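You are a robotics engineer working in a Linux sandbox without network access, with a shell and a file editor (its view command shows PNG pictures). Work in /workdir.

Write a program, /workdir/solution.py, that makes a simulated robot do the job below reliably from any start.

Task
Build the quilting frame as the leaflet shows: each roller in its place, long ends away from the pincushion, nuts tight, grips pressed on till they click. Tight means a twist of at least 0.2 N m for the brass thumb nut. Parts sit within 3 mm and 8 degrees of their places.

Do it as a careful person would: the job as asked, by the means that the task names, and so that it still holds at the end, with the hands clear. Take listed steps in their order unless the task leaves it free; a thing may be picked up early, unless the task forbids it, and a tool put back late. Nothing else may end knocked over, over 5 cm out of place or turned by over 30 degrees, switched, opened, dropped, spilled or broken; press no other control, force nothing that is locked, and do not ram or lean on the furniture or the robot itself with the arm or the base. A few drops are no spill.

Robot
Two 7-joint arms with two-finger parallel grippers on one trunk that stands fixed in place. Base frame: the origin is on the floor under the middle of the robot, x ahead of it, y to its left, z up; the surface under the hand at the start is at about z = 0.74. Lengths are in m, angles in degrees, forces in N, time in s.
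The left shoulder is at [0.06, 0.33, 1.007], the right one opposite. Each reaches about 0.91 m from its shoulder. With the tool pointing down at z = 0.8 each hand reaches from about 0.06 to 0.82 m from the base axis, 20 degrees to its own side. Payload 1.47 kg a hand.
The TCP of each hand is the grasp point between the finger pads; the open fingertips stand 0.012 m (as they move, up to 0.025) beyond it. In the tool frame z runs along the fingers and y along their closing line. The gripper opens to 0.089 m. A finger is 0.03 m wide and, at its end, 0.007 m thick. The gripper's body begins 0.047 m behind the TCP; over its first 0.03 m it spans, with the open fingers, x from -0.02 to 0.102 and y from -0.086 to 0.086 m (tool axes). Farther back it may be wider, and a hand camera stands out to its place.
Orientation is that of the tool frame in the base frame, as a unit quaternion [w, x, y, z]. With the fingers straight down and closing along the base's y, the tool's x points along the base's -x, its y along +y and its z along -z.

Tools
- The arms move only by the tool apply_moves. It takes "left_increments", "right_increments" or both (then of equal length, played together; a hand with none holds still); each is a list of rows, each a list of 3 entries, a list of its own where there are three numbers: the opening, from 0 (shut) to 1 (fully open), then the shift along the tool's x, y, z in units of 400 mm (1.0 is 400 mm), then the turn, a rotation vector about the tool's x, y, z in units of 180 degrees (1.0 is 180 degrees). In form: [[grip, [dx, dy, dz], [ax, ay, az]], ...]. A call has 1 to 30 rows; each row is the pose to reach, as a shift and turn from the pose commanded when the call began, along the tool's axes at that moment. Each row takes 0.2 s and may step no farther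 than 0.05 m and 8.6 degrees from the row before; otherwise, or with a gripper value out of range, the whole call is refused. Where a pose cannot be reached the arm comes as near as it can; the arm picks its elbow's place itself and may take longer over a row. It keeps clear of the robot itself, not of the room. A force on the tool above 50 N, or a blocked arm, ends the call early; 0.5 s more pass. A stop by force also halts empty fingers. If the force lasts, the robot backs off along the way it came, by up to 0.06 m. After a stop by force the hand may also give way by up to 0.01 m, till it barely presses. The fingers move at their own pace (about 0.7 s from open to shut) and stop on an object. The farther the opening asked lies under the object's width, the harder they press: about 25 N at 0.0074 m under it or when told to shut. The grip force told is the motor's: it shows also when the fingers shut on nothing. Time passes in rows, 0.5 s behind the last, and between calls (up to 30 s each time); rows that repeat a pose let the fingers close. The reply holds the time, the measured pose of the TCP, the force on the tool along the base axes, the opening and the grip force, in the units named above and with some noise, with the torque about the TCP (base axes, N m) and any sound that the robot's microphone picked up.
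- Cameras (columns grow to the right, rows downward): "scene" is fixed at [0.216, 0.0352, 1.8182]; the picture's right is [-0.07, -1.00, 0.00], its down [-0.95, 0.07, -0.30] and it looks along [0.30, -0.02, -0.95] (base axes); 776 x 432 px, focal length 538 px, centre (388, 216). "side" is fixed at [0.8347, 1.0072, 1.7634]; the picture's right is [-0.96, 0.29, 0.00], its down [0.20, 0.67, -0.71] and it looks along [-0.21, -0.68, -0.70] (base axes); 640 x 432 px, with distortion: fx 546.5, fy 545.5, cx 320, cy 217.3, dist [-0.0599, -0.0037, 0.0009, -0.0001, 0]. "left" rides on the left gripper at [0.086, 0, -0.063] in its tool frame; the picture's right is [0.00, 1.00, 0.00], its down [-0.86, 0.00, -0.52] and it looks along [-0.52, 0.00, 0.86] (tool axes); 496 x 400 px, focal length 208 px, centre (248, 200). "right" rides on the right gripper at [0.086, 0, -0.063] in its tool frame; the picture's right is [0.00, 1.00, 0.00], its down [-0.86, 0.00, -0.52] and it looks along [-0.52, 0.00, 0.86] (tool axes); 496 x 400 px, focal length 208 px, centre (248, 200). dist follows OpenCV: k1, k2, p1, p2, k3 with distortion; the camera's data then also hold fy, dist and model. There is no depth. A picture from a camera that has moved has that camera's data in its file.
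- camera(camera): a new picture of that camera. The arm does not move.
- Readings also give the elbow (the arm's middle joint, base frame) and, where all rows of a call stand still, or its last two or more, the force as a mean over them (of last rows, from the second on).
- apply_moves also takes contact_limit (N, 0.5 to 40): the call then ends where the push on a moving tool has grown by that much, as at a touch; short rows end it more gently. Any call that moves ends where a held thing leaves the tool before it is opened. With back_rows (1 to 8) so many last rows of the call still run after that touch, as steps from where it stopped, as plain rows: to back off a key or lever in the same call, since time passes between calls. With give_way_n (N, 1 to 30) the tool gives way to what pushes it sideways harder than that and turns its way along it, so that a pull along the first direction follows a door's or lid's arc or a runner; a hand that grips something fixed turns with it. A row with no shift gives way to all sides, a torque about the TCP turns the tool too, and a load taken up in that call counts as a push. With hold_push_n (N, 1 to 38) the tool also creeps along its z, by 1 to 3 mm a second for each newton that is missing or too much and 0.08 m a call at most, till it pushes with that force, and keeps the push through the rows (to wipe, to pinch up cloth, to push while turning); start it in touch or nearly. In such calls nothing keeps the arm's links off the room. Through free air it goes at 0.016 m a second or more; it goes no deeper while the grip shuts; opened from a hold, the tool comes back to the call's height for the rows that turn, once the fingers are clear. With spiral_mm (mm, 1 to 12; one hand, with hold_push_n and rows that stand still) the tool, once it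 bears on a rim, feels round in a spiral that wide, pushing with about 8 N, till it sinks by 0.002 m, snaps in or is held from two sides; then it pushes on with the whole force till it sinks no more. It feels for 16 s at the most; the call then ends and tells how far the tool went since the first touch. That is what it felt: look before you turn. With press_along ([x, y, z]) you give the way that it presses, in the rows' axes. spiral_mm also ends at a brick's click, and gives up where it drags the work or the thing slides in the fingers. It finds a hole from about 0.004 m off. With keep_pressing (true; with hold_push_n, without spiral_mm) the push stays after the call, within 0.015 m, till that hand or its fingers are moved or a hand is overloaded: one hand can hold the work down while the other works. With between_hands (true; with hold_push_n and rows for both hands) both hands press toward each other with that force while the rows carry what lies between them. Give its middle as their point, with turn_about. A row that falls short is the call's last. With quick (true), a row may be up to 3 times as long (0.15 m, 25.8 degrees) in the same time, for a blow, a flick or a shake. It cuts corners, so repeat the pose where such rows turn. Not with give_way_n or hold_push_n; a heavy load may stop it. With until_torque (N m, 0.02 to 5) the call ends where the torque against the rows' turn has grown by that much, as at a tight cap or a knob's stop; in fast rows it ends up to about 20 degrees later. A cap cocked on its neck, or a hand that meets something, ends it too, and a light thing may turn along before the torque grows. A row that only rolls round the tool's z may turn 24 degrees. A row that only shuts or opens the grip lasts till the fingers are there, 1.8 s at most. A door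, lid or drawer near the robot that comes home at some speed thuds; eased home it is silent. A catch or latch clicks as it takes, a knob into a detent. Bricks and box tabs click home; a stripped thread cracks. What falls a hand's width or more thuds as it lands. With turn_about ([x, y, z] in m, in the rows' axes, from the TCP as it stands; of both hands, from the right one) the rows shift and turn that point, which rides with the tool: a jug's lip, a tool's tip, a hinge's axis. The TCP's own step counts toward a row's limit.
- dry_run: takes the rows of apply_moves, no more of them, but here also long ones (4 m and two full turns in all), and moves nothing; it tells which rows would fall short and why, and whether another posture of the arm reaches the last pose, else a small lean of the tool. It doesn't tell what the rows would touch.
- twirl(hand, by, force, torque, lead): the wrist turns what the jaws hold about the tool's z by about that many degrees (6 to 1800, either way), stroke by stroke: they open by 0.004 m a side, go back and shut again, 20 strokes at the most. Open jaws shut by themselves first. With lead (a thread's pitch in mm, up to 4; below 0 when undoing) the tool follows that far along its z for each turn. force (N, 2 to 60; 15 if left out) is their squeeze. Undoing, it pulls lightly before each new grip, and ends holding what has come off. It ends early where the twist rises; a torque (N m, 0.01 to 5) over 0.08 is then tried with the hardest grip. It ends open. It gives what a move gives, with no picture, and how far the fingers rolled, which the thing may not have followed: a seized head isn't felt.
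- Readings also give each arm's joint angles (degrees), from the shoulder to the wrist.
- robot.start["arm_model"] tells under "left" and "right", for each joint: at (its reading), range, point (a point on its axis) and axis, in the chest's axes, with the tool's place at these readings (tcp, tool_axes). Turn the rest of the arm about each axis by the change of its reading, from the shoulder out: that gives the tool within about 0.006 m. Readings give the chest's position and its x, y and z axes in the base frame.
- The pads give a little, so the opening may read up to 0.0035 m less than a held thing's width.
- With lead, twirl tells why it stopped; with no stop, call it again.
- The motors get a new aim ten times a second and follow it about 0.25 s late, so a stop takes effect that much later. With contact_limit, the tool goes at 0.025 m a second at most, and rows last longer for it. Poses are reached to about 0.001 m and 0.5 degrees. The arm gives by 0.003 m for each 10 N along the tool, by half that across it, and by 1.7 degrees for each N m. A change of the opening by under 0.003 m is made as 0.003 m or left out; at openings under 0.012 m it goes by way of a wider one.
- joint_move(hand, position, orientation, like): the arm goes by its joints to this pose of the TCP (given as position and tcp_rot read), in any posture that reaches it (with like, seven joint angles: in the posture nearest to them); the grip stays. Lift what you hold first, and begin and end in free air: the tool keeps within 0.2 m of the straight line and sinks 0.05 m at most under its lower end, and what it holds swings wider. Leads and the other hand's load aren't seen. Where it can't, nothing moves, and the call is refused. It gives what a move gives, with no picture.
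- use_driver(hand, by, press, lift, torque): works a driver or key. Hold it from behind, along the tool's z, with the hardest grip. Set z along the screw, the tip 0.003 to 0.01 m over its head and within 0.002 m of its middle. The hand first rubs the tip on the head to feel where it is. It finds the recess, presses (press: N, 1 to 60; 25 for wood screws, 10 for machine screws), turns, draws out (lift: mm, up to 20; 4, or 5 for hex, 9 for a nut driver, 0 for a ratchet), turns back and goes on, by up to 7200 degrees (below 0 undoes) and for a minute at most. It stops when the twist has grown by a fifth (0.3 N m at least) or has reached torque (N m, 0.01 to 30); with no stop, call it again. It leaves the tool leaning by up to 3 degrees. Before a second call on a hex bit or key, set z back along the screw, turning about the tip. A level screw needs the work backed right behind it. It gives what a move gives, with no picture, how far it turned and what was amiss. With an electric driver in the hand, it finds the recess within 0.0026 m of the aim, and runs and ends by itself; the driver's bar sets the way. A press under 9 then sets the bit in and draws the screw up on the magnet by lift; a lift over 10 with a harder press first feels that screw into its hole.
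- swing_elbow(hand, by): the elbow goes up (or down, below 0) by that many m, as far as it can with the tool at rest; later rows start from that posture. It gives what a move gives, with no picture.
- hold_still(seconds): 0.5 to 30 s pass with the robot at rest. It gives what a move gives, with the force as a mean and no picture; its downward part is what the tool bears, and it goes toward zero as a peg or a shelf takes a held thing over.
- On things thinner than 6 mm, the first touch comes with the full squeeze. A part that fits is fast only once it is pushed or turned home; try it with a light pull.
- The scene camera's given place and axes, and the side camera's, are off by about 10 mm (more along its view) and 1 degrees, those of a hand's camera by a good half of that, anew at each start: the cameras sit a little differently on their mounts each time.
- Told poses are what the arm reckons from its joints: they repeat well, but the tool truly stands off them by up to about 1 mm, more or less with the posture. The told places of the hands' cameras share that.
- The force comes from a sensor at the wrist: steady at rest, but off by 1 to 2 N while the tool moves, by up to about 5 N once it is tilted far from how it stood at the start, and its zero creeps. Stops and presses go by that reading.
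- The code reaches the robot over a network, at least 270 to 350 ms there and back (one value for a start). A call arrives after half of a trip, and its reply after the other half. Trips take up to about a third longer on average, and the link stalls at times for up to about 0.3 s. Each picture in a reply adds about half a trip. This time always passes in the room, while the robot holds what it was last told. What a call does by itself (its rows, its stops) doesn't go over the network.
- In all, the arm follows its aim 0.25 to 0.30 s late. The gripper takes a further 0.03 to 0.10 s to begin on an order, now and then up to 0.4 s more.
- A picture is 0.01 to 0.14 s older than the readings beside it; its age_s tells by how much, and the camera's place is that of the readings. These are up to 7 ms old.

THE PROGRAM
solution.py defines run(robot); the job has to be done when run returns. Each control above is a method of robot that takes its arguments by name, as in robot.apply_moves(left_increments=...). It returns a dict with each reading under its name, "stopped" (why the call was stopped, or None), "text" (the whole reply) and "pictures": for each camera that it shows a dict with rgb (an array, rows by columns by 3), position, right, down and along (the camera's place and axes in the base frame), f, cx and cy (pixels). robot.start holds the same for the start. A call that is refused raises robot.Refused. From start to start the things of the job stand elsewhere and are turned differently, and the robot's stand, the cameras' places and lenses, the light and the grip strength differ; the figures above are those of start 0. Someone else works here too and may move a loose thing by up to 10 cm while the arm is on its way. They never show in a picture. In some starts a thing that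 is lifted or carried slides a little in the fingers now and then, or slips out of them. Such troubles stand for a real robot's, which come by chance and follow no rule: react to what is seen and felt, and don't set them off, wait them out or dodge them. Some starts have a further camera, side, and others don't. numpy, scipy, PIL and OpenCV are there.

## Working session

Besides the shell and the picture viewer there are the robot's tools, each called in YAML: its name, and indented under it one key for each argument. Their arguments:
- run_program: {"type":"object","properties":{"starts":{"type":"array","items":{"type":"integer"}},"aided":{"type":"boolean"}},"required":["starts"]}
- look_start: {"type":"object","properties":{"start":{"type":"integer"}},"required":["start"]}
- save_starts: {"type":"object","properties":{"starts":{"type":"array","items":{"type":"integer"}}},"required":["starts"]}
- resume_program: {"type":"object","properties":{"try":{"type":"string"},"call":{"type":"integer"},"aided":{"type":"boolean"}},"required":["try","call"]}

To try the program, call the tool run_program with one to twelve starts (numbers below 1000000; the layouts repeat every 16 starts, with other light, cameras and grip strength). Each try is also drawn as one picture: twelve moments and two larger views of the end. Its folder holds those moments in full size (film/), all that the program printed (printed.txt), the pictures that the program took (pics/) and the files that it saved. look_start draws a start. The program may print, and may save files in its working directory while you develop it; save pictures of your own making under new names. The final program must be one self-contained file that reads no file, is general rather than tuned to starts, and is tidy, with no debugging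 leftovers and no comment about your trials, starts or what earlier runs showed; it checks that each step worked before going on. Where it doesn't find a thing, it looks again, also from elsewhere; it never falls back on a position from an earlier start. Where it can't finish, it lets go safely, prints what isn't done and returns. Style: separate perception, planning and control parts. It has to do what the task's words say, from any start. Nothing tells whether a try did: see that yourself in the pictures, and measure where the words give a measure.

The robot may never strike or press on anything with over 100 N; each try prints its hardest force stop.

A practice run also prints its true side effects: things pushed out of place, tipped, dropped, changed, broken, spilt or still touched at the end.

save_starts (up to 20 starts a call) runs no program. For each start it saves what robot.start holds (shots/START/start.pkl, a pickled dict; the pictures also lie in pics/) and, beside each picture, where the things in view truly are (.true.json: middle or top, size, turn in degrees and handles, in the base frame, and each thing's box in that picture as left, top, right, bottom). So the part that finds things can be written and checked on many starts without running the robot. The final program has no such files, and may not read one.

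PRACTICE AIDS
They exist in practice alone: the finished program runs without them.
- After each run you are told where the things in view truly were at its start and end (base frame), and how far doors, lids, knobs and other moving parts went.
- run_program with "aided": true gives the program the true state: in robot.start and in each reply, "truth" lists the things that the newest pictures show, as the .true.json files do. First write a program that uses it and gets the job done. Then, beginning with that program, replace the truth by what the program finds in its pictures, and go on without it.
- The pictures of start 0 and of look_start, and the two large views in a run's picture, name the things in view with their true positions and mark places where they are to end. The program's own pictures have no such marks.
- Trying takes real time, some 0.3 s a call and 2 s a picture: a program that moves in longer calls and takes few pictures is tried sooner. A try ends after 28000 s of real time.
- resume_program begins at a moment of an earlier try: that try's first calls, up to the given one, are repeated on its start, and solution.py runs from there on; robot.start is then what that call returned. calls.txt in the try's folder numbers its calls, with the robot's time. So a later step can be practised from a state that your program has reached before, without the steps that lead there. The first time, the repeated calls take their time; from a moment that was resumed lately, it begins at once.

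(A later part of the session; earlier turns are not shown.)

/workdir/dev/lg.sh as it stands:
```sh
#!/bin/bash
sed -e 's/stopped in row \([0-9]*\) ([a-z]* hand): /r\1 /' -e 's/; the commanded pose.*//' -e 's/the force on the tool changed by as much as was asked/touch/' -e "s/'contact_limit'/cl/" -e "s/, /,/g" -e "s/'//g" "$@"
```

run_program:
  starts: [800000,800001,800003,37,40,45,38,42,900002,900039,900057,900092]
  aided: true

```text
start 800000: the program ran to its end; ended at 1693 s after 828 calls; force stops 0; side effects: none; picture: runs/020_start800000/film.png
truly, at the start (base frame, m): quilting frame base middle [0.606, 0.162, 0.807], turned -86.0 degrees; round leg middle [0.389, 0.389, 0.766], turned 14.0 degrees; round leg middle [0.391, 0.171, 0.766], turned -88.0 degrees; round leg middle [0.439, -0.094, 0.766], turned 164.0 degrees; round leg middle [0.473, 0.035, 0.766], turned -101.0 degrees; notched cheek middle [0.597, -0.097, 0.763], turned -90.0 degrees; top bar middle [0.597, -0.203, 0.752], turned -90.0 degrees; notched cheek middle [0.597, -0.15, 0.763], turned -90.0 degrees; top bar middle [0.575, -0.264, 0.752], turned -82.0 degrees; cloth roller middle [0.567, 0.429, 0.767], turned 90.0 degrees; cloth roller middle [0.567, 0.369, 0.767], turned 90.0 degrees; cloth roller middle [0.567, 0.489, 0.767], turned 90.0 degrees; pincushion middle [0.426, -0.231, 0.765], turned 162.0 degrees; brass thumb nut middle [0.413, 0.241, 0.753], turned -61.0 degrees; brass thumb nut middle [0.367, 0.212, 0.747], turned -13.0 degrees; brass thumb nut middle [0.365, -0.079, 0.747], turned -87.0 degrees
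truly, at the end (base frame, m): quilting frame base middle [0.607, 0.179, 0.807], turned -84.0 degrees; round leg middle [0.676, 0.266, 0.786], turned -68.0 degrees; round leg middle [0.521, 0.25, 0.786], turned -52.0 degrees; round leg middle [0.545, 0.032, 0.786], turned -172.0 degrees; round leg middle [0.7, 0.048, 0.786], turned 29.0 degrees; notched cheek middle [0.599, 0.259, 0.823], turned -84.0 degrees; top bar middle [0.599, 0.259, 0.846], turned -84.0 degrees; notched cheek middle [0.622, 0.04, 0.823], turned -84.0 degrees; top bar middle [0.622, 0.04, 0.846], turned -84.0 degrees; cloth roller middle [0.565, 0.136, 0.833], turned 6.0 degrees; cloth roller middle [0.611, 0.141, 0.833], turned 6.0 degrees; cloth roller middle [0.657, 0.146, 0.833], turned 6.0 degrees; pincushion middle [0.594, 0.308, 0.785], turned -133.0 degrees; brass thumb nut middle [0.676, 0.267, 0.859], turned 176.0 degrees; brass thumb nut middle [0.521, 0.25, 0.859], turned -18.0 degrees; brass thumb nut middle [0.545, 0.031, 0.859], turned -156.0 degrees
Setback: the cheek slipped out of the right hand.
Setback: the grip slipped out of the right hand.
Setback: the grip slipped out of the right hand.
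Setback: the grip slipped out of the right hand.
Setback: a grip is not where it was.
The frame is built.

start 800001: the program ran to its end; ended at 719 s after 374 calls; force stops 0; side effects: none; picture: runs/020_start800001/film.png
truly, at the start (base frame, m): quilting frame base middle [0.557, 0.088, 0.807], turned -90.0 degrees; round leg middle [0.316, 0.132, 0.76], turned -156.0 degrees; round leg middle [0.428, 0.182, 0.766], turned 125.0 degrees; round leg middle [0.37, 0.053, 0.766], turned -86.0 degrees; round leg middle [0.417, 0.053, 0.766], turned -90.0 degrees; notched cheek middle [0.547, -0.147, 0.763], turned -90.0 degrees; top bar middle [0.547, -0.253, 0.752], turned -90.0 degrees; notched cheek middle [0.547, -0.2, 0.763], turned -90.0 degrees; top bar middle [0.558, -0.357, 0.75], turned -104.0 degrees; cloth roller middle [0.517, 0.379, 0.767], turned 90.0 degrees; cloth roller middle [0.517, 0.319, 0.767], turned 90.0 degrees; cloth roller middle [0.517, 0.439, 0.767], turned 90.0 degrees; pincushion middle [0.42, -0.079, 0.765], turned -85.0 degrees; brass thumb nut middle [0.314, 0.227, 0.747], turned -130.0 degrees; brass thumb nut middle [0.395, 0.234, 0.753], turned -145.0 degrees; brass thumb nut middle [0.324, 0.054, 0.748], turned -69.0 degrees
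truly, at the end (base frame, m): quilting frame base middle [0.542, -0.115, 0.807], turned -135.0 degrees; round leg middle [0.654, -0.114, 0.786], turned 131.0 degrees; round leg middle [0.544, -0.003, 0.786], turned 138.0 degrees; round leg middle [0.387, -0.158, 0.786], turned -153.0 degrees; round leg middle [0.498, -0.269, 0.786], turned -16.0 degrees; notched cheek middle [0.599, -0.059, 0.823], turned -135.0 degrees; top bar middle [0.64, -0.013, 0.783], turned 111.0 degrees; notched cheek middle [0.442, -0.214, 0.823], turned -135.0 degrees; top bar middle [0.425, -0.268, 0.835], turned -90.0 degrees; cloth roller middle [0.482, -0.109, 0.833], turned -45.0 degrees; cloth roller middle [0.515, -0.141, 0.833], turned -45.0 degrees; cloth roller middle [0.547, -0.174, 0.833], turned -45.0 degrees; pincushion middle [0.413, -0.072, 0.765], turned -88.0 degrees; brass thumb nut middle [0.314, 0.227, 0.747], turned -130.0 degrees; brass thumb nut middle [0.395, 0.234, 0.753], turned -145.0 degrees; brass thumb nut middle [0.324, 0.054, 0.748], turned -69.0 degrees
Setback: the leg binds.
Setback: the bar binds.
Setback: the bar slipped out of the right hand.
Setback: no bar can be taken.
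Setback: the hand met something over a bar.
Setback: the hand met something over a bar.
Setback: the hand met something over a bar.
Setback: the bar slipped out of the right hand.
Setback: no bar can be taken.
Setback: no bar can be taken.
Not done: a bar is not on, a nut is not on, a nut is not on, a nut is not on, a nut is not on, a grip is not on, a grip is not on, a grip is not on, a pincushion is not on, a nut is not tight, a nut is not tight, a nut is not tight, a nut is not tight.

start 800003: the program ran to its end; ended at 1739 s after 804 calls; force stops 0; side effects: none; picture: runs/020_start800003/film.png
truly, at the start (base frame, m): quilting frame base middle [0.657, 0.088, 0.807], turned -90.0 degrees; round leg middle [0.517, 0.233, 0.766], turned -90.0 degrees; round leg middle [0.517, 0.173, 0.766], turned -90.0 degrees; round leg middle [0.517, 0.113, 0.766], turned -90.0 degrees; round leg middle [0.517, 0.053, 0.766], turned -90.0 degrees; notched cheek middle [0.647, -0.147, 0.763], turned -90.0 degrees; top bar middle [0.647, -0.253, 0.752], turned -90.0 degrees; notched cheek middle [0.523, -0.176, 0.763], turned -177.0 degrees; top bar middle [0.602, -0.351, 0.751], turned 116.0 degrees; cloth roller middle [0.617, 0.379, 0.767], turned 90.0 degrees; cloth roller middle [0.617, 0.319, 0.767], turned 90.0 degrees; cloth roller middle [0.617, 0.439, 0.767], turned 90.0 degrees; pincushion middle [0.518, -0.002, 0.765], turned -150.0 degrees; brass thumb nut middle [0.425, 0.355, 0.751], turned 153.0 degrees; brass thumb nut middle [0.418, 0.23, 0.747], turned -66.0 degrees; brass thumb nut middle [0.445, 0.014, 0.753], turned 54.0 degrees
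truly, at the end (base frame, m): quilting frame base middle [0.661, 0.101, 0.807], turned -89.0 degrees; round leg middle [0.581, 0.179, 0.786], turned -14.0 degrees; round leg middle [0.738, 0.183, 0.786], turned -99.0 degrees; round leg middle [0.587, -0.04, 0.786], turned -152.0 degrees; round leg middle [0.742, -0.037, 0.786], turned -94.0 degrees; notched cheek middle [0.66, 0.181, 0.823], turned -89.0 degrees; top bar middle [0.66, 0.181, 0.846], turned -89.0 degrees; notched cheek middle [0.665, -0.039, 0.823], turned 91.0 degrees; top bar middle [0.665, -0.038, 0.846], turned 91.0 degrees; cloth roller middle [0.617, 0.062, 0.833], turned 1.0 degrees; cloth roller middle [0.662, 0.064, 0.833], turned 1.0 degrees; cloth roller middle [0.709, 0.065, 0.833], turned 2.0 degrees; pincushion middle [0.658, 0.232, 0.785], turned 124.0 degrees; brass thumb nut middle [0.737, 0.183, 0.859], turned -143.0 degrees; brass thumb nut middle [0.743, -0.037, 0.859], turned -115.0 degrees; brass thumb nut middle [0.587, -0.041, 0.859], turned -91.0 degrees
Setback: the nut slipped out of the left hand.
The frame is built.

start 37: the program ran to its end; ended at 1587 s after 770 calls; force stops 0; side effects: none; picture: runs/020_start37/film.png
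truly, at the start (base frame, m): quilting frame base middle [0.557, 0.088, 0.807], turned -90.0 degrees; round leg middle [0.313, 0.175, 0.76], turned 16.0 degrees; round leg middle [0.315, -0.094, 0.76], turned 163.0 degrees; round leg middle [0.428, 0.082, 0.766], turned -145.0 degrees; round leg middle [0.367, -0.033, 0.766], turned 28.0 degrees; notched cheek middle [0.503, -0.11, 0.763], turned 85.0 degrees; top bar middle [0.547, -0.253, 0.752], turned -90.0 degrees; notched cheek middle [0.507, -0.186, 0.763], turned -107.0 degrees; top bar middle [0.547, -0.306, 0.752], turned -90.0 degrees; cloth roller middle [0.517, 0.379, 0.767], turned 90.0 degrees; cloth roller middle [0.517, 0.319, 0.767], turned 90.0 degrees; cloth roller middle [0.517, 0.439, 0.767], turned 90.0 degrees; pincushion middle [0.414, -0.047, 0.765], turned -90.0 degrees; brass thumb nut middle [0.316, 0.276, 0.753], turned -89.0 degrees; brass thumb nut middle [0.377, 0.218, 0.753], turned 165.0 degrees; brass thumb nut middle [0.314, 0.115, 0.747], turned 68.0 degrees
truly, at the end (base frame, m): quilting frame base middle [0.56, 0.101, 0.807], turned -88.0 degrees; round leg middle [0.479, 0.178, 0.786], turned 25.0 degrees; round leg middle [0.486, -0.042, 0.786], turned -160.0 degrees; round leg middle [0.636, 0.183, 0.786], turned 155.0 degrees; round leg middle [0.643, -0.036, 0.786], turned 124.0 degrees; notched cheek middle [0.558, 0.182, 0.823], turned -88.0 degrees; top bar middle [0.558, 0.181, 0.846], turned -88.0 degrees; notched cheek middle [0.564, -0.039, 0.823], turned -88.0 degrees; top bar middle [0.565, -0.039, 0.846], turned -88.0 degrees; cloth roller middle [0.515, 0.062, 0.833], turned 2.0 degrees; cloth roller middle [0.561, 0.064, 0.833], turned 2.0 degrees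; cloth roller middle [0.607, 0.064, 0.833], turned 2.0 degrees; pincushion middle [0.556, 0.231, 0.785], turned 169.0 degrees; brass thumb nut middle [0.479, 0.178, 0.859], turned 81.0 degrees; brass thumb nut middle [0.635, 0.183, 0.859], turned 30.0 degrees; brass thumb nut middle [0.642, -0.036, 0.859], turned 124.0 degrees
The frame is built.

start 40: the program ran to its end; ended at 1864 s after 907 calls; force stops 0; side effects: none; picture: runs/020_start40/film.png
truly, at the start (base frame, m): quilting frame base middle [0.557, 0.038, 0.807], turned -90.0 degrees; round leg middle [0.311, 0.247, 0.75], turned 95.0 degrees; round leg middle [0.417, 0.123, 0.766], turned -90.0 degrees; round leg middle [0.404, 0.048, 0.766], turned 106.0 degrees; round leg middle [0.42, -0.212, 0.766], turned 26.0 degrees; notched cheek middle [0.547, -0.197, 0.763], turned -90.0 degrees; top bar middle [0.616, -0.307, 0.752], turned 91.0 degrees; notched cheek middle [0.547, -0.25, 0.763], turned -90.0 degrees; top bar middle [0.547, -0.356, 0.752], turned -90.0 degrees; cloth roller middle [0.517, 0.329, 0.767], turned 90.0 degrees; cloth roller middle [0.517, 0.269, 0.767], turned 90.0 degrees; cloth roller middle [0.517, 0.389, 0.767], turned 90.0 degrees; pincushion middle [0.482, -0.302, 0.765], turned 24.0 degrees; brass thumb nut middle [0.351, 0.1, 0.753], turned 153.0 degrees; brass thumb nut middle [0.318, 0.16, 0.747], turned 110.0 degrees; brass thumb nut middle [0.428, 0.184, 0.753], turned 174.0 degrees
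truly, at the end (base frame, m): quilting frame base middle [0.561, 0.052, 0.807], turned -89.0 degrees; round leg middle [0.481, 0.131, 0.786], turned 74.0 degrees; round leg middle [0.637, 0.134, 0.786], turned -109.0 degrees; round leg middle [0.485, -0.089, 0.786], turned 91.0 degrees; round leg middle [0.641, -0.086, 0.786], turned 64.0 degrees; notched cheek middle [0.56, 0.133, 0.823], turned -89.0 degrees; top bar middle [0.559, 0.133, 0.846], turned 91.0 degrees; notched cheek middle [0.563, -0.087, 0.823], turned -89.0 degrees; top bar middle [0.562, -0.087, 0.846], turned -89.0 degrees; cloth roller middle [0.516, 0.014, 0.833], turned 1.0 degrees; cloth roller middle [0.562, 0.015, 0.833], turned 1.0 degrees; cloth roller middle [0.607, 0.016, 0.833], turned 1.0 degrees; pincushion middle [0.559, 0.182, 0.785], turned 26.0 degrees; brass thumb nut middle [0.485, -0.089, 0.859], turned -4.0 degrees; brass thumb nut middle [0.637, 0.134, 0.859], turned 121.0 degrees; brass thumb nut middle [0.481, 0.131, 0.859], turned 178.0 degrees
Setback: the leg cannot be put on as it is held.
Setback: the cheek slipped out of the right hand.
Setback: the bar slipped out of the right hand.
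Setback: the grip does not go on.
The frame is built.

start 45: the program ran to its end; ended at 541 s after 276 calls; force stops 0; side effects: qf nut0 is still touched; picture: runs/020_start45/film.png
truly, at the start (base frame, m): quilting frame base middle [0.668, 0.074, 0.807], turned -88.0 degrees; round leg middle [0.435, 0.183, 0.766], turned -51.0 degrees; round leg middle [0.457, -0.14, 0.766], turned 66.0 degrees; round leg middle [0.639, -0.157, 0.766], turned -36.0 degrees; round leg middle [0.464, 0.038, 0.766], turned 1.0 degrees; notched cheek middle [0.647, -0.197, 0.763], turned -90.0 degrees; top bar middle [0.647, -0.303, 0.752], turned -90.0 degrees; notched cheek middle [0.647, -0.25, 0.763], turned -90.0 degrees; top bar middle [0.673, -0.44, 0.746], turned -107.0 degrees; cloth roller middle [0.617, 0.329, 0.767], turned 90.0 degrees; cloth roller middle [0.617, 0.269, 0.767], turned 90.0 degrees; cloth roller middle [0.617, 0.389, 0.767], turned 90.0 degrees; pincushion middle [0.501, -0.259, 0.765], turned 164.0 degrees; brass thumb nut middle [0.426, 0.255, 0.751], turned 58.0 degrees; brass thumb nut middle [0.423, 0.134, 0.748], turned 81.0 degrees; brass thumb nut middle [0.423, 0.034, 0.748], turned 1.0 degrees
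truly, at the end (base frame, m): quilting frame base middle [0.668, 0.074, 0.807], turned -88.0 degrees; round leg middle [0.742, 0.157, 0.786], turned 95.0 degrees; round leg middle [0.751, -0.062, 0.786], turned -86.0 degrees; round leg middle [0.595, -0.069, 0.786], turned -94.0 degrees; round leg middle [0.586, 0.151, 0.786], turned -9.0 degrees; notched cheek middle [0.664, 0.155, 0.823], turned -88.0 degrees; top bar middle [0.664, 0.155, 0.846], turned -88.0 degrees; notched cheek middle [0.673, -0.066, 0.823], turned -88.0 degrees; top bar middle [0.674, -0.066, 0.846], turned -88.0 degrees; cloth roller middle [0.622, 0.037, 0.833], turned 2.0 degrees; cloth roller middle [0.669, 0.039, 0.833], turned 2.0 degrees; cloth roller middle [0.715, 0.04, 0.833], turned 2.0 degrees; pincushion middle [0.501, -0.259, 0.765], turned 164.0 degrees; brass thumb nut middle [0.332, -0.38, 1.059], turned -121.0 degrees; brass thumb nut middle [0.423, 0.134, 0.748], turned 81.0 degrees; brass thumb nut middle [0.423, 0.034, 0.748], turned 1.0 degrees
Setback: the right arm fell short.
Setback: the right arm fell short.
Setback: the right arm fell short.
Setback: the right arm fell short.
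Setback: the right arm fell short.
Setback: the right arm fell short.
Setback: the right arm fell short.
Setback: there is no free spot for a nut.
Setback: there is no free spot for a nut.
Setback: there is no free spot for a nut.
Setback: there is no free spot for a nut.
Setback: there is no free spot for a nut.
Setback: there is no free spot for a nut.
Setback: there is no free spot for a nut.
Setback: there is no free spot for a nut.
Setback: there is no free spot for a nut.
Setback: there is no free spot for a nut.
Setback: there is no free spot for a nut.
Setback: there is no free spot for a nut.
Setback: there is no free spot for a nut.
Setback: there is no free spot for a nut.
Not done: a nut is not on, a nut is not on, a nut is not on, a nut is not on, a grip is not on, a grip is not on, a grip is not on, a pincushion is not on, a nut is not tight, a nut is not tight, a nut is not tight, a nut is not tight.

start 38: the program ran to its end; ended at 1618 s after 798 calls; force stops 0; side effects: none; picture: runs/020_start38/film.png
truly, at the start (base frame, m): quilting frame base middle [0.557, 0.138, 0.807], turned -90.0 degrees; round leg middle [0.417, 0.283, 0.766], turned -90.0 degrees; round leg middle [0.419, 0.24, 0.766], turned -154.0 degrees; round leg middle [0.404, 0.144, 0.766], turned -47.0 degrees; round leg middle [0.411, 0.094, 0.766], turned 0.0 degrees; notched cheek middle [0.575, -0.097, 0.763], turned 99.0 degrees; top bar middle [0.547, -0.203, 0.752], turned -90.0 degrees; notched cheek middle [0.547, -0.15, 0.763], turned -90.0 degrees; top bar middle [0.472, -0.295, 0.752], turned -131.0 degrees; cloth roller middle [0.517, 0.429, 0.767], turned 90.0 degrees; cloth roller middle [0.517, 0.369, 0.767], turned 90.0 degrees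; cloth roller middle [0.517, 0.489, 0.767], turned 90.0 degrees; pincushion middle [0.407, -0.033, 0.765], turned -15.0 degrees; brass thumb nut middle [0.341, 0.327, 0.753], turned -46.0 degrees; brass thumb nut middle [0.362, 0.193, 0.753], turned 147.0 degrees; brass thumb nut middle [0.34, 0.398, 0.753], turned 56.0 degrees
truly, at the end (base frame, m): quilting frame base middle [0.561, 0.154, 0.807], turned -89.0 degrees; round leg middle [0.482, 0.232, 0.786], turned 63.0 degrees; round leg middle [0.637, 0.235, 0.786], turned -156.0 degrees; round leg middle [0.486, 0.013, 0.786], turned -72.0 degrees; round leg middle [0.641, 0.015, 0.786], turned 24.0 degrees; notched cheek middle [0.559, 0.234, 0.823], turned 92.0 degrees; top bar middle [0.559, 0.234, 0.846], turned 91.0 degrees; notched cheek middle [0.564, 0.014, 0.823], turned -89.0 degrees; top bar middle [0.563, 0.014, 0.846], turned 92.0 degrees; cloth roller middle [0.516, 0.115, 0.833], turned 1.0 degrees; cloth roller middle [0.562, 0.116, 0.833], turned 1.0 degrees; cloth roller middle [0.608, 0.117, 0.833], turned 1.0 degrees; pincushion middle [0.558, 0.284, 0.785], turned -166.0 degrees; brass thumb nut middle [0.637, 0.235, 0.859], turned 174.0 degrees; brass thumb nut middle [0.642, 0.015, 0.859], turned 106.0 degrees; brass thumb nut middle [0.481, 0.232, 0.859], turned 75.0 degrees
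Setback: the hand did not close on a cheek.
Setback: the bar does not go on.
The frame is built.

start 42: the program ran to its end; ended at 1642 s after 801 calls; force stops 0; side effects: none; picture: runs/020_start42/film.png
truly, at the start (base frame, m): quilting frame base middle [0.607, 0.138, 0.807], turned -90.0 degrees; round leg middle [0.366, 0.25, 0.76], turned -137.0 degrees; round leg middle [0.467, 0.223, 0.766], turned -90.0 degrees; round leg middle [0.483, 0.145, 0.766], turned 15.0 degrees; round leg middle [0.44, 0.069, 0.766], turned 5.0 degrees; notched cheek middle [0.597, -0.097, 0.763], turned -90.0 degrees; top bar middle [0.597, -0.203, 0.752], turned -90.0 degrees; notched cheek middle [0.597, -0.15, 0.763], turned -90.0 degrees; top bar middle [0.573, -0.262, 0.752], turned 95.0 degrees; cloth roller middle [0.567, 0.429, 0.767], turned 90.0 degrees; cloth roller middle [0.567, 0.369, 0.767], turned 90.0 degrees; cloth roller middle [0.567, 0.489, 0.767], turned 90.0 degrees; pincushion middle [0.464, 0.003, 0.765], turned -90.0 degrees; brass thumb nut middle [0.371, 0.119, 0.748], turned 14.0 degrees; brass thumb nut middle [0.385, 0.343, 0.753], turned 172.0 degrees; brass thumb nut middle [0.374, 0.179, 0.751], turned -113.0 degrees
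truly, at the end (base frame, m): quilting frame base middle [0.612, 0.156, 0.807], turned -87.0 degrees; round leg middle [0.531, 0.233, 0.786], turned -152.0 degrees; round leg middle [0.687, 0.239, 0.786], turned -109.0 degrees; round leg middle [0.696, 0.02, 0.786], turned 35.0 degrees; round leg middle [0.54, 0.013, 0.786], turned 17.0 degrees; notched cheek middle [0.609, 0.236, 0.823], turned -88.0 degrees; top bar middle [0.609, 0.236, 0.846], turned -88.0 degrees; notched cheek middle [0.618, 0.017, 0.823], turned -88.0 degrees; top bar middle [0.618, 0.016, 0.846], turned 93.0 degrees; cloth roller middle [0.567, 0.117, 0.833], turned 2.0 degrees; cloth roller middle [0.613, 0.119, 0.833], turned 3.0 degrees; cloth roller middle [0.659, 0.121, 0.833], turned 3.0 degrees; pincushion middle [0.606, 0.287, 0.785], turned 151.0 degrees; brass thumb nut middle [0.696, 0.02, 0.859], turned 10.0 degrees; brass thumb nut middle [0.531, 0.233, 0.859], turned 68.0 degrees; brass thumb nut middle [0.687, 0.24, 0.859], turned 81.0 degrees
Setback: the grip does not go on.
The frame is built.

start 900002: the program ran to its end; ended at 586 s after 308 calls; force stops 0; side effects: qf roller2 is still touched; picture: runs/020_start900002/film.png
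truly, at the start (base frame, m): quilting frame base middle [0.557, 0.088, 0.807], turned -90.0 degrees; round leg middle [0.431, 0.204, 0.766], turned -137.0 degrees; round leg middle [0.318, 0.08, 0.76], turned -101.0 degrees; round leg middle [0.406, -0.13, 0.766], turned -43.0 degrees; round leg middle [0.426, 0.099, 0.766], turned -175.0 degrees; notched cheek middle [0.547, -0.147, 0.763], turned -90.0 degrees; top bar middle [0.654, -0.242, 0.752], turned 95.0 degrees; notched cheek middle [0.547, -0.2, 0.763], turned -90.0 degrees; top bar middle [0.547, -0.306, 0.752], turned -90.0 degrees; cloth roller middle [0.517, 0.379, 0.767], turned 90.0 degrees; cloth roller middle [0.517, 0.319, 0.767], turned 90.0 degrees; cloth roller middle [0.517, 0.439, 0.767], turned 90.0 degrees; pincushion middle [0.414, -0.047, 0.765], turned -90.0 degrees; brass thumb nut middle [0.315, 0.287, 0.747], turned 0.0 degrees; brass thumb nut middle [0.356, 0.215, 0.753], turned -155.0 degrees; brass thumb nut middle [0.317, 0.131, 0.747], turned 4.0 degrees
truly, at the end (base frame, m): quilting frame base middle [0.557, 0.088, 0.807], turned -90.0 degrees; round leg middle [0.426, 0.218, 0.766], turned 15.0 degrees; round leg middle [0.318, 0.08, 0.76], turned -101.0 degrees; round leg middle [0.406, -0.13, 0.766], turned -43.0 degrees; round leg middle [0.426, 0.099, 0.766], turned -175.0 degrees; notched cheek middle [0.527, -0.122, 0.763], turned 90.0 degrees; top bar middle [0.654, -0.242, 0.752], turned 95.0 degrees; notched cheek middle [0.547, -0.2, 0.763], turned -90.0 degrees; top bar middle [0.547, -0.306, 0.752], turned -90.0 degrees; cloth roller middle [0.517, 0.379, 0.767], turned 90.0 degrees; cloth roller middle [0.517, 0.319, 0.767], turned 90.0 degrees;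 cloth roller middle [0.338, 0.42, 1.062], turned 85.0 degrees; pincushion middle [0.408, -0.042, 0.765], turned -104.0 degrees; brass thumb nut middle [0.405, 0.058, 0.753], turned 105.0 degrees; brass thumb nut middle [0.356, 0.215, 0.753], turned -155.0 degrees; brass thumb nut middle [0.317, 0.131, 0.747], turned 4.0 degrees
Setback: a leg is not where it was.
Setback: the left arm fell short.
Setback: the cheek slipped out of the left hand.
Setback: the cheek slipped out of the left hand.
Setback: the cheek slipped out of the left hand.
Setback: there is no free spot for a blue roller.
Setback: there is no free spot for a blue roller.
Setback: there is no free spot for a blue roller.
Setback: there is no free spot for a blue roller.
Setback: there is no free spot for a blue roller.
Setback: there is no free spot for a blue roller.
Setback: a cheek is not where it was.
Setback: the spot for a blue roller is not free.
Setback: the spot for a blue roller is not free.
The job cannot go on: the spot for a blue roller is not free.
Setback: the spot for a blue roller is not free.
Setback: the spot for a blue roller is not free.
Setback: the spot for a blue roller is not free.
Not done: a leg is not on, a leg is not on, a leg is not on, a leg is not on, a cheek is not on, a cheek is not on, a blue roller is not on, a white roller is not on, a green roller is not on, a bar is not on, a bar is not on, a nut is not on, a nut is not on, a nut is not on, a nut is not on, a grip is not on, a grip is not on, a grip is not on, a pincushion is not on, a nut is not tight, a nut is not tight, a nut is not tight, a nut is not tight.

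start 900039: the program ran to its end; ended at 756 s after 378 calls; force stops 0; side effects: none; picture: runs/020_start900039/film.png
truly, at the start (base frame, m): quilting frame base middle [0.607, 0.138, 0.807], turned -90.0 degrees; round leg middle [0.362, 0.063, 0.75], turned -90.0 degrees; round leg middle [0.37, 0.243, 0.76], turned 90.0 degrees; round leg middle [0.417, 0.164, 0.766], turned -46.0 degrees; round leg middle [0.511, -0.055, 0.766], turned 65.0 degrees; notched cheek middle [0.597, -0.097, 0.763], turned -90.0 degrees; top bar middle [0.449, -0.203, 0.752], turned -91.0 degrees; notched cheek middle [0.597, -0.15, 0.763], turned -90.0 degrees; top bar middle [0.597, -0.256, 0.752], turned -90.0 degrees; cloth roller middle [0.567, 0.429, 0.767], turned 90.0 degrees; cloth roller middle [0.567, 0.369, 0.767], turned 90.0 degrees; cloth roller middle [0.567, 0.489, 0.767], turned 90.0 degrees; pincushion middle [0.582, -0.2, 0.765], turned -97.0 degrees; brass thumb nut middle [0.386, 0.332, 0.753], turned -74.0 degrees; brass thumb nut middle [0.373, 0.175, 0.748], turned 168.0 degrees; brass thumb nut middle [0.478, 0.213, 0.753], turned 58.0 degrees
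truly, at the end (base frame, m): quilting frame base middle [0.607, 0.138, 0.807], turned -90.0 degrees; round leg middle [0.362, 0.063, 0.75], turned -90.0 degrees; round leg middle [0.487, 0.262, 0.756], turned -108.0 degrees; round leg middle [0.417, 0.164, 0.766], turned -47.0 degrees; round leg middle [0.511, -0.055, 0.766], turned 64.0 degrees; notched cheek middle [0.597, -0.118, 0.756], turned -131.0 degrees; top bar middle [0.418, -0.132, 0.752], turned 180.0 degrees; notched cheek middle [0.597, -0.15, 0.763], turned -90.0 degrees; top bar middle [0.597, -0.256, 0.752], turned -90.0 degrees; cloth roller middle [0.567, 0.429, 0.767], turned 90.0 degrees; cloth roller middle [0.567, 0.398, 0.767], turned -90.0 degrees; cloth roller middle [0.463, 0.061, 0.759], turned -1.0 degrees; pincushion middle [0.562, 0.484, 0.765], turned 67.0 degrees; brass thumb nut middle [0.46, 0.288, 0.753], turned 133.0 degrees; brass thumb nut middle [0.373, 0.175, 0.748], turned 168.0 degrees; brass thumb nut middle [0.478, 0.213, 0.753], turned 58.0 degrees
Setback: drill: no plan.
Setback: drill: no plan.
Setback: the right arm was stopped in row 5 (right hand): the arm was blocked (forearm on something outside); the commanded pose is now the measured one.
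Setback: drill: not found.
Setback: drill: not found.
Setback: a leg is not where it was.
Setback: a leg is not where it was.
Setback: the hand did not close on a leg.
Setback: the hand did not close on a leg.
Setback: a leg lies otherwise than it seemed.
Setback: drill: no plan.
Setback: no cheek can be taken.
Setback: the right arm has no clear way.
Setback: a leg is not where it was.
Setback: drill: no plan.
Setback: drill: no plan.
Setback: drill: no plan.
Not done: a leg is not on, a leg is not on, a leg is not on, a leg is not on, a cheek is not on, a cheek is not on, a blue roller is not on, a white roller is not on, a green roller is not on, a bar is not on, a bar is not on, a nut is not on, a nut is not on, a nut is not on, a nut is not on, a grip is not on, a grip is not on, a grip is not on, a pincushion is not on, a nut is not tight, a nut is not tight, a nut is not tight, a nut is not tight.

start 900057: the program ran to its end; ended at 848 s after 408 calls; force stops 0; side effects: qf roller1 is still touched; qf roller1 was dropped, not set down; qf cheek0 was dropped, not set down; qf roller2 was dropped, not set down; picture: runs/020_start900057/film.png
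truly, at the start (base frame, m): quilting frame base middle [0.657, 0.088, 0.807], turned -90.0 degrees; round leg middle [0.443, 0.184, 0.766], turned 105.0 degrees; round leg middle [0.511, 0.143, 0.766], turned -70.0 degrees; round leg middle [0.576, -0.187, 0.766], turned 39.0 degrees; round leg middle [0.515, 0.038, 0.766], turned -102.0 degrees; notched cheek middle [0.647, -0.147, 0.763], turned -90.0 degrees; top bar middle [0.647, -0.253, 0.752], turned -90.0 degrees; notched cheek middle [0.509, -0.186, 0.763], turned 175.0 degrees; top bar middle [0.604, -0.33, 0.752], turned 74.0 degrees; cloth roller middle [0.617, 0.379, 0.767], turned 90.0 degrees; cloth roller middle [0.617, 0.319, 0.767], turned 90.0 degrees; cloth roller middle [0.617, 0.439, 0.767], turned 90.0 degrees; pincushion middle [0.504, -0.012, 0.765], turned 17.0 degrees; brass thumb nut middle [0.423, 0.296, 0.748], turned 16.0 degrees; brass thumb nut middle [0.417, -0.06, 0.747], turned -1.0 degrees; brass thumb nut middle [0.462, 0.113, 0.753], turned 90.0 degrees
truly, at the end (base frame, m): quilting frame base middle [0.657, 0.088, 0.807], turned -90.0 degrees; round leg middle [0.468, 0.237, 0.756], turned -90.0 degrees; round leg middle [0.487, -0.002, 0.766], turned -127.0 degrees; round leg middle [0.576, -0.187, 0.766], turned 39.0 degrees; round leg middle [0.515, 0.038, 0.766], turned -102.0 degrees; notched cheek middle [0.134, -0.138, 0.063], turned 161.0 degrees; top bar middle [0.648, -0.102, 0.756], turned 12.0 degrees; notched cheek middle [0.509, -0.186, 0.763], turned 175.0 degrees; top bar middle [0.604, -0.33, 0.752], turned 74.0 degrees; cloth roller middle [0.617, 0.379, 0.767], turned 90.0 degrees; cloth roller middle [0.34, 0.42, 1.064], turned 88.0 degrees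; cloth roller middle [0.619, 0.41, 0.767], turned -90.0 degrees; pincushion middle [0.495, -0.043, 0.766], turned -115.0 degrees; brass thumb nut middle [0.503, 0.278, 0.759], turned 28.0 degrees; brass thumb nut middle [0.417, -0.06, 0.747], turned -1.0 degrees; brass thumb nut middle [0.528, 0.117, 0.759], turned 178.0 degrees
Setback: drill: no plan.
Setback: a nut lies otherwise than it seemed.
Setback: drill: no plan.
Setback: drill: no plan.
Setback: drill: no plan.
Setback: there is no free spot for a bar.
Setback: there is no free spot for a bar.
Setback: there is no free spot for a bar.
Setback: there is no free spot for a bar.
Setback: there is no free spot for a bar.
Setback: there is no free spot for a bar.
Setback: drill: not found.
Setback: drill: not found.
Setback: the hand met something over a leg.
Setback: the hand met something over a leg.
Setback: the left arm fell short.
Setback: there is no free spot for a cheek.
Setback: there is no free spot for a cheek.
Setback: there is no free spot for a cheek.
Setback: there is no free spot for a cheek.
Setback: there is no free spot for a cheek.
Setback: there is no free spot for a cheek.
Setback: a nut lies otherwise than it seemed.
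Setback: there is no free spot for a white roller.
Setback: there is no free spot for a white roller.
Setback: there is no free spot for a white roller.
Setback: there is no free spot for a white roller.
Setback: there is no free spot for a white roller.
Setback: there is no free spot for a white roller.
Setback: a cheek is not where it was.
Setback: there is no free spot for a white roller.
Setback: there is no free spot for a white roller.
The job cannot go on: there is no free spot for a white roller.
Setback: there is no free spot for a white roller.
Setback: there is no free spot for a white roller.
Setback: there is no free spot for a white roller.
Not done: a leg is not on, a leg is not on, a leg is not on, a leg is not on, a cheek is not on, a cheek is not on, a blue roller is not on, a white roller is not on, a green roller is not on, a bar is not on, a bar is not on, a nut is not on, a nut is not on, a nut is not on, a nut is not on, a grip is not on, a grip is not on, a grip is not on, a pincushion is not on, a nut is not tight, a nut is not tight, a nut is not tight, a nut is not tight.

start 900092: the program ran to its end; ended at 593 s after 294 calls; force stops 0; side effects: qf roller2 is still touched; picture: runs/020_start900092/film.png
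truly, at the start (base frame, m): quilting frame base middle [0.557, 0.138, 0.807], turned -90.0 degrees; round leg middle [0.417, 0.283, 0.766], turned -90.0 degrees; round leg middle [0.348, 0.098, 0.766], turned 92.0 degrees; round leg middle [0.413, 0.063, 0.766], turned -135.0 degrees; round leg middle [0.43, 0.168, 0.766], turned -178.0 degrees; notched cheek middle [0.53, -0.216, 0.763], turned 79.0 degrees; top bar middle [0.506, -0.057, 0.752], turned 88.0 degrees; notched cheek middle [0.609, -0.129, 0.763], turned -81.0 degrees; top bar middle [0.499, -0.289, 0.752], turned 98.0 degrees; cloth roller middle [0.517, 0.429, 0.767], turned 90.0 degrees; cloth roller middle [0.517, 0.369, 0.767], turned 90.0 degrees; cloth roller middle [0.517, 0.489, 0.767], turned 90.0 degrees; pincushion middle [0.414, 0.003, 0.765], turned -90.0 degrees; brass thumb nut middle [0.314, 0.306, 0.747], turned -79.0 degrees; brass thumb nut middle [0.38, 0.279, 0.753], turned 84.0 degrees; brass thumb nut middle [0.323, 0.372, 0.748], turned -143.0 degrees
truly, at the end (base frame, m): quilting frame base middle [0.557, 0.138, 0.807], turned -90.0 degrees; round leg middle [0.366, 0.389, 0.766], turned 117.0 degrees; round leg middle [0.348, 0.098, 0.766], turned 92.0 degrees; round leg middle [0.42, 0.074, 0.766], turned -145.0 degrees; round leg middle [0.43, 0.168, 0.766], turned -178.0 degrees; notched cheek middle [0.53, -0.216, 0.763], turned 79.0 degrees; top bar middle [0.426, -0.069, 0.752], turned -180.0 degrees; notched cheek middle [0.546, -0.13, 0.763], turned 90.0 degrees; top bar middle [0.499, -0.289, 0.752], turned 98.0 degrees; cloth roller middle [0.517, 0.428, 0.767], turned 90.0 degrees; cloth roller middle [0.516, 0.368, 0.767], turned 90.0 degrees; cloth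 roller middle [0.339, 0.42, 1.066], turned 72.0 degrees; pincushion middle [0.586, -0.071, 0.765], turned 60.0 degrees; brass thumb nut middle [0.314, 0.306, 0.747], turned -79.0 degrees; brass thumb nut middle [0.38, 0.279, 0.753], turned 84.0 degrees; brass thumb nut middle [0.426, 0.405, 0.758], turned 162.0 degrees
Setback: drill: no plan.
Setback: drill: no plan.
Setback: there is no free spot for a blue roller.
Setback: there is no free spot for a blue roller.
Setback: there is no free spot for a blue roller.
Setback: there is no free spot for a blue roller.
Setback: there is no free spot for a blue roller.
Setback: there is no free spot for a blue roller.
Setback: a cheek is not where it was.
Setback: there is no free spot for a blue roller.
Setback: there is no free spot for a blue roller.
The job cannot go on: there is no free spot for a blue roller.
Setback: there is no free spot for a blue roller.
Setback: there is no free spot for a blue roller.
Setback: there is no free spot for a blue roller.
Not done: a leg is not on, a leg is not on, a leg is not on, a leg is not on, a cheek is not on, a cheek is not on, a blue roller is not on, a white roller is not on, a green roller is not on, a bar is not on, a bar is not on, a nut is not on, a nut is not on, a nut is not on, a nut is not on, a grip is not on, a grip is not on, a grip is not on, a pincushion is not on, a nut is not tight, a nut is not tight, a nut is not tight, a nut is not tight.
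```

```bash
cd /workdir; sort -k3 -n /tmp/mem.log | tail -1; f=runs/020_start800001/log.txt; n=$(grep -n "bar binds" $f | head -1 | cut -d: -f1); sed -n "$((n-24)),$((n+14))p" $f | dev/lg.sh | cut -c1-170; echo; n=$(grep -n "leg binds" $f | head -1 | cut -d: -f1); sed -n "$((n-12)),$((n+12))p" $f | dev/lg.sh | cut -c1-170
```

```text
Mem:            3984        2298        1456          13         465        1686
  #250 t=466.9 apply r 2  p=[557.0,168.0,917.3] o=88.8 g=0.0 F=[-0.5,-0.8,0.7] T=[0.08,-0.01,0.03]   
  #251 t=468.7 joint r   p=[558.2,-350.7,930.3] o=88.8 g=0.2 F=[-0.7,-0.6,0.1] T=[0.07,-0.1,0.01]   [16,10,-15,111,-9,63,20]
  #252 camera right
  #253 t=471.6 apply r 7  p=[559.9,-350.0,821.0] o=88.8 g=0.0 F=[-0.5,-0.8,0.0] T=[0.1,-0.08,0.0]   
  #254 camera right
  EXAM bar at [557.6,-354.0,755.5] -> bar [558.1,-356.1,753.1] tilt2 s0.77 TRUTH-mine [-0.1,-0.9,-3.1] tilt 7 yaw -104.0 
  #255 t=474.8 apply r 4  p=[558.7,-356.1,821.0] o=36.0 g=0.0 F=[-0.7,-0.7,0.2] T=[0.1,-0.1,0.0]   
  #256 t=477.7 apply r 10 {cl: 4} p=[558.4,-355.8,773.5] o=36.0 g=0.1 F=[-0.7,-1.0,0.4] T=[0.15,-0.11,0.01]   
  #257 t=479.4 apply r 2  p=[558.4,-355.9,773.8] o=20.8 g=28.0 F=[-0.4,-1.1,0.9] T=[0.14,-0.07,0.0]   
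  #258 t=481.7 apply r 7  p=[558.4,-355.9,923.0] o=20.8 g=27.4 F=[-0.4,-0.4,-0.3] T=[0.04,-0.07,0.0]   
 TOOK bar [558.1,-356.1,753.1] tilt2 s0.83 place h-0 t-1 c0.5 up3.5 
  #259 t=484.0 joint r   p=[557.0,-52.1,922.9] o=20.8 g=27.8 F=[-0.4,-0.6,-0.1] T=[0.07,-0.06,-0.01]   [27,22,2,96,-1,64,30]
  #260 t=487.4 apply r 9 {cl: 4} p=[557.5,-67.8,902.8] o=20.8 g=27.6 F=[-0.7,-0.8,0.2] T=[0.1,-0.1,0.0]   
  #261 camera right
 HELD shift [-0.1,0.2,3.5] turn [ 0.  -2.9 -0.2] 
 AIM [555.6,-50.8,870.4] base [557.1,88.8] -90.05 seat-base [-0.6,0.2,0.0] 
  #262 t=489.5 apply r 2  p=[555.7,-51.1,902.8] o=20.8 g=28.3 F=[-0.8,-0.8,0.2] T=[0.11,-0.11,0.01]   
  #263 t=490.6 apply r 1 {cl: 3} p=[555.5,-51.2,903.9] o=20.8 g=28.1 F=[-0.7,-0.5,-0.1] T=[0.06,-0.1,0.01]   
  #264 t=493.5 apply r 10 {cl: 2.5} p=[555.5,-51.0,893.4] o=20.0 g=27.7 F=[-0.8,-0.8,-0.2] T=[0.11,-0.11,0.0] STOP r10 touch
 FELT offset(tool) [0.0,0.0,0.0] n=264 
  #265 t=495.2 apply r 5 {cl: 4} p=[556.7,-50.7,888.6] o=20.0 g=28.0 F=[0.9,-0.8,-0.4] T=[0.08,-0.06,-0.02] STOP r4 touch
  #266 t=496.6 apply r 4 {cl: 5} p=[555.9,-51.0,885.8] o=20.0 g=27.9 F=[1.1,-0.8,-3.2] T=[0.08,0.01,-0.01] STOP r3 touch
  #267 t=498.2 apply r 4 {cl: 7} p=[556.1,-50.3,883.7] o=20.0 g=27.2 F=[1.0,-0.3,-1.6] T=[0.07,0.03,0.0] STOP r4 touch
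  #268 t=499.7 apply r 3 {cl: 10} p=[556.1,-50.4,883.6] o=20.0 g=27.5 F=[-1.3,-0.7,0.5] T=[0.09,-0.14,0.01] STOP r3 touch
PRINT Setback: the bar binds.
  #269 t=501.2 apply r 3  p=[553.9,-50.3,923.6] o=20.0 g=27.6 F=[-1.1,2.2,-9.1] T=[0.07,0.12,0.24]   
  #270 t=502.4 joint r   p=[556.4,-51.2,925.5] o=20.0 g=28.3 F=[-1.3,1.5,-9.3] T=[0.15,0.0,0.24]   [26,20,4,99,-2,60,31]
  #271 t=505.1 apply r 9 {cl: 4} p=[555.5,-66.2,906.6] o=20.0 g=27.5 F=[-1.2,3.0,-9.3] T=[0.19,0.0,0.3]   
  #272 camera right
 HELD shift [-0.2,-0.2,0.1] turn [  0.  -14.   -0.2] 
 LOOK [497.1,88.8,746.0]
  #273 t=508.4 apply r 3  p=[555.4,-68.0,948.0] o=20.3 g=27.8 F=[-0.9,0.2,-9.4] T=[0.09,0.12,0.2]   
  #274 t=510.3 joint r   p=[476.9,-227.8,1068.8] o=0.0 g=22.7 F=[-2.4,-2.0,0.8] T=[0.19,-0.25,0.03] STOP stopped (right hand): the held thing left the tool
PRINT Setback: the bar slipped out of the right hand.
 LOOK [479.9,-228.6,746.0]
  #275 t=512.3 apply r 2  p=[478.0,-225.9,1066.6] o=88.8 g=0.0 F=[-0.4,-0.7,0.6] T=[0.09,-0.03,0.01]   
  #276 t=514.2 joint r   p=[469.4,-228.9,907.0] o=88.8 g=0.1 F=[-0.8,-0.9,0.6] T=[0.11,-0.04,0.04]   [15,-15,0,150,-12,26,25]
  #277 camera right
  EXAM bar at [351.7,-320.3,752.0] -> bar [372.1,-306.4,779.2] tilt13 s0.46 TRUTH-mine [51.9,19.4,63.8] tilt 17 yaw -76.0 

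  #72 t=147.5 apply r 9 {cl: 4} p=[629.7,-70.2,921.4] o=21.1 g=27.4 F=[0.0,0.0,0.3] T=[0.0,0.0,0.0]   
  #73 camera right
 HELD shift [-4.9,-0.2,3.4] turn [0.1 3.7 0. ] 
 AIM [636.4,-43.9,814.0] base [555.7,89.4] -89.75 seat-base [0.1,-0.0,-0.0] 
  #74 t=149.7 apply r 3  p=[636.6,-44.5,920.4] o=21.1 g=27.6 F=[0.0,-0.4,0.0] T=[0.05,0.0,0.0]   
  #75 t=150.7 apply r 1 {cl: 3} p=[636.3,-44.3,920.7] o=21.1 g=28.3 F=[0.1,-0.4,-0.1] T=[0.05,0.01,0.0]   
  #76 t=153.8 apply r 10 {cl: 2.5} p=[636.5,-43.8,910.7] o=21.1 g=28.2 F=[0.3,-0.2,0.6] T=[0.05,0.03,0.01] STOP r10 touch
 FELT offset(tool) [0.0,0.0,0.0] n=76 
  #77 t=155.1 apply r 18 {cl: 4} p=[636.5,-43.8,910.8] o=21.1 g=27.8 F=[0.0,0.0,0.8] T=[0.01,-0.01,0.01] STOP r2 touch
  #78 t=156.4 apply r 18 {cl: 5} p=[636.5,-43.7,910.6] o=20.8 g=27.8 F=[0.0,0.1,0.8] T=[0.02,0.01,0.01] STOP r3 touch
  #79 t=157.8 apply r 18 {cl: 7} p=[636.7,-43.7,910.4] o=20.8 g=27.9 F=[0.0,-0.3,-0.2] T=[0.05,0.0,0.0] STOP r3 touch
  #80 t=159.3 apply r 18 {cl: 10} p=[637.2,-44.3,909.9] o=20.8 g=28.0 F=[0.2,-0.5,0.2] T=[0.08,0.03,0.0] STOP r3 touch
PRINT Setback: the leg binds.
  #81 t=161.0 apply r 3  p=[637.1,-45.0,943.3] o=20.8 g=28.3 F=[0.0,-0.5,0.4] T=[0.07,0.01,-0.01]   
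  #82 t=162.7 joint r   p=[632.9,-43.5,943.1] o=20.8 g=28.1 F=[0.1,-0.4,0.4] T=[0.04,0.01,0.0]   [26,37,2,69,-5,75,-76]
  #83 t=165.4 apply r 9 {cl: 4} p=[638.5,-64.6,924.4] o=20.8 g=28.6 F=[0.2,-0.1,0.2] T=[0.01,0.04,-0.01]   
  #84 camera right
 HELD shift [3.6,0.1,-4.8] turn [ -0.  -12.1  -0. ] 
 AIM [635.0,-52.5,809.6] base [555.2,89.8] -89.68 seat-base [0.2,-0.5,-0.0] 
  #85 t=167.4 apply r 2  p=[638.5,-64.8,939.6] o=20.8 g=28.0 F=[0.2,-0.3,-0.3] T=[0.04,0.03,-0.01]   
  #86 t=169.4 joint r   p=[635.9,-50.7,938.6] o=20.8 g=28.3 F=[0.3,0.0,0.3] T=[0.0,0.02,0.01]   [18,42,10,62,0,82,-125]
  #87 t=172.1 apply r 9 {cl: 4} p=[654.9,-61.8,919.8] o=20.8 g=28.0 F=[0.1,0.1,0.0] T=[-0.01,0.01,0.01]   
  #88 camera right
 HELD shift [0.1,0.0,-0.1] turn [ 0.1 -0.1  0. ] 
 AIM [636.4,-52.5,809.4] base [555.3,89.2] -90.11 seat-base [1.0,-0.3,0.0] 
```

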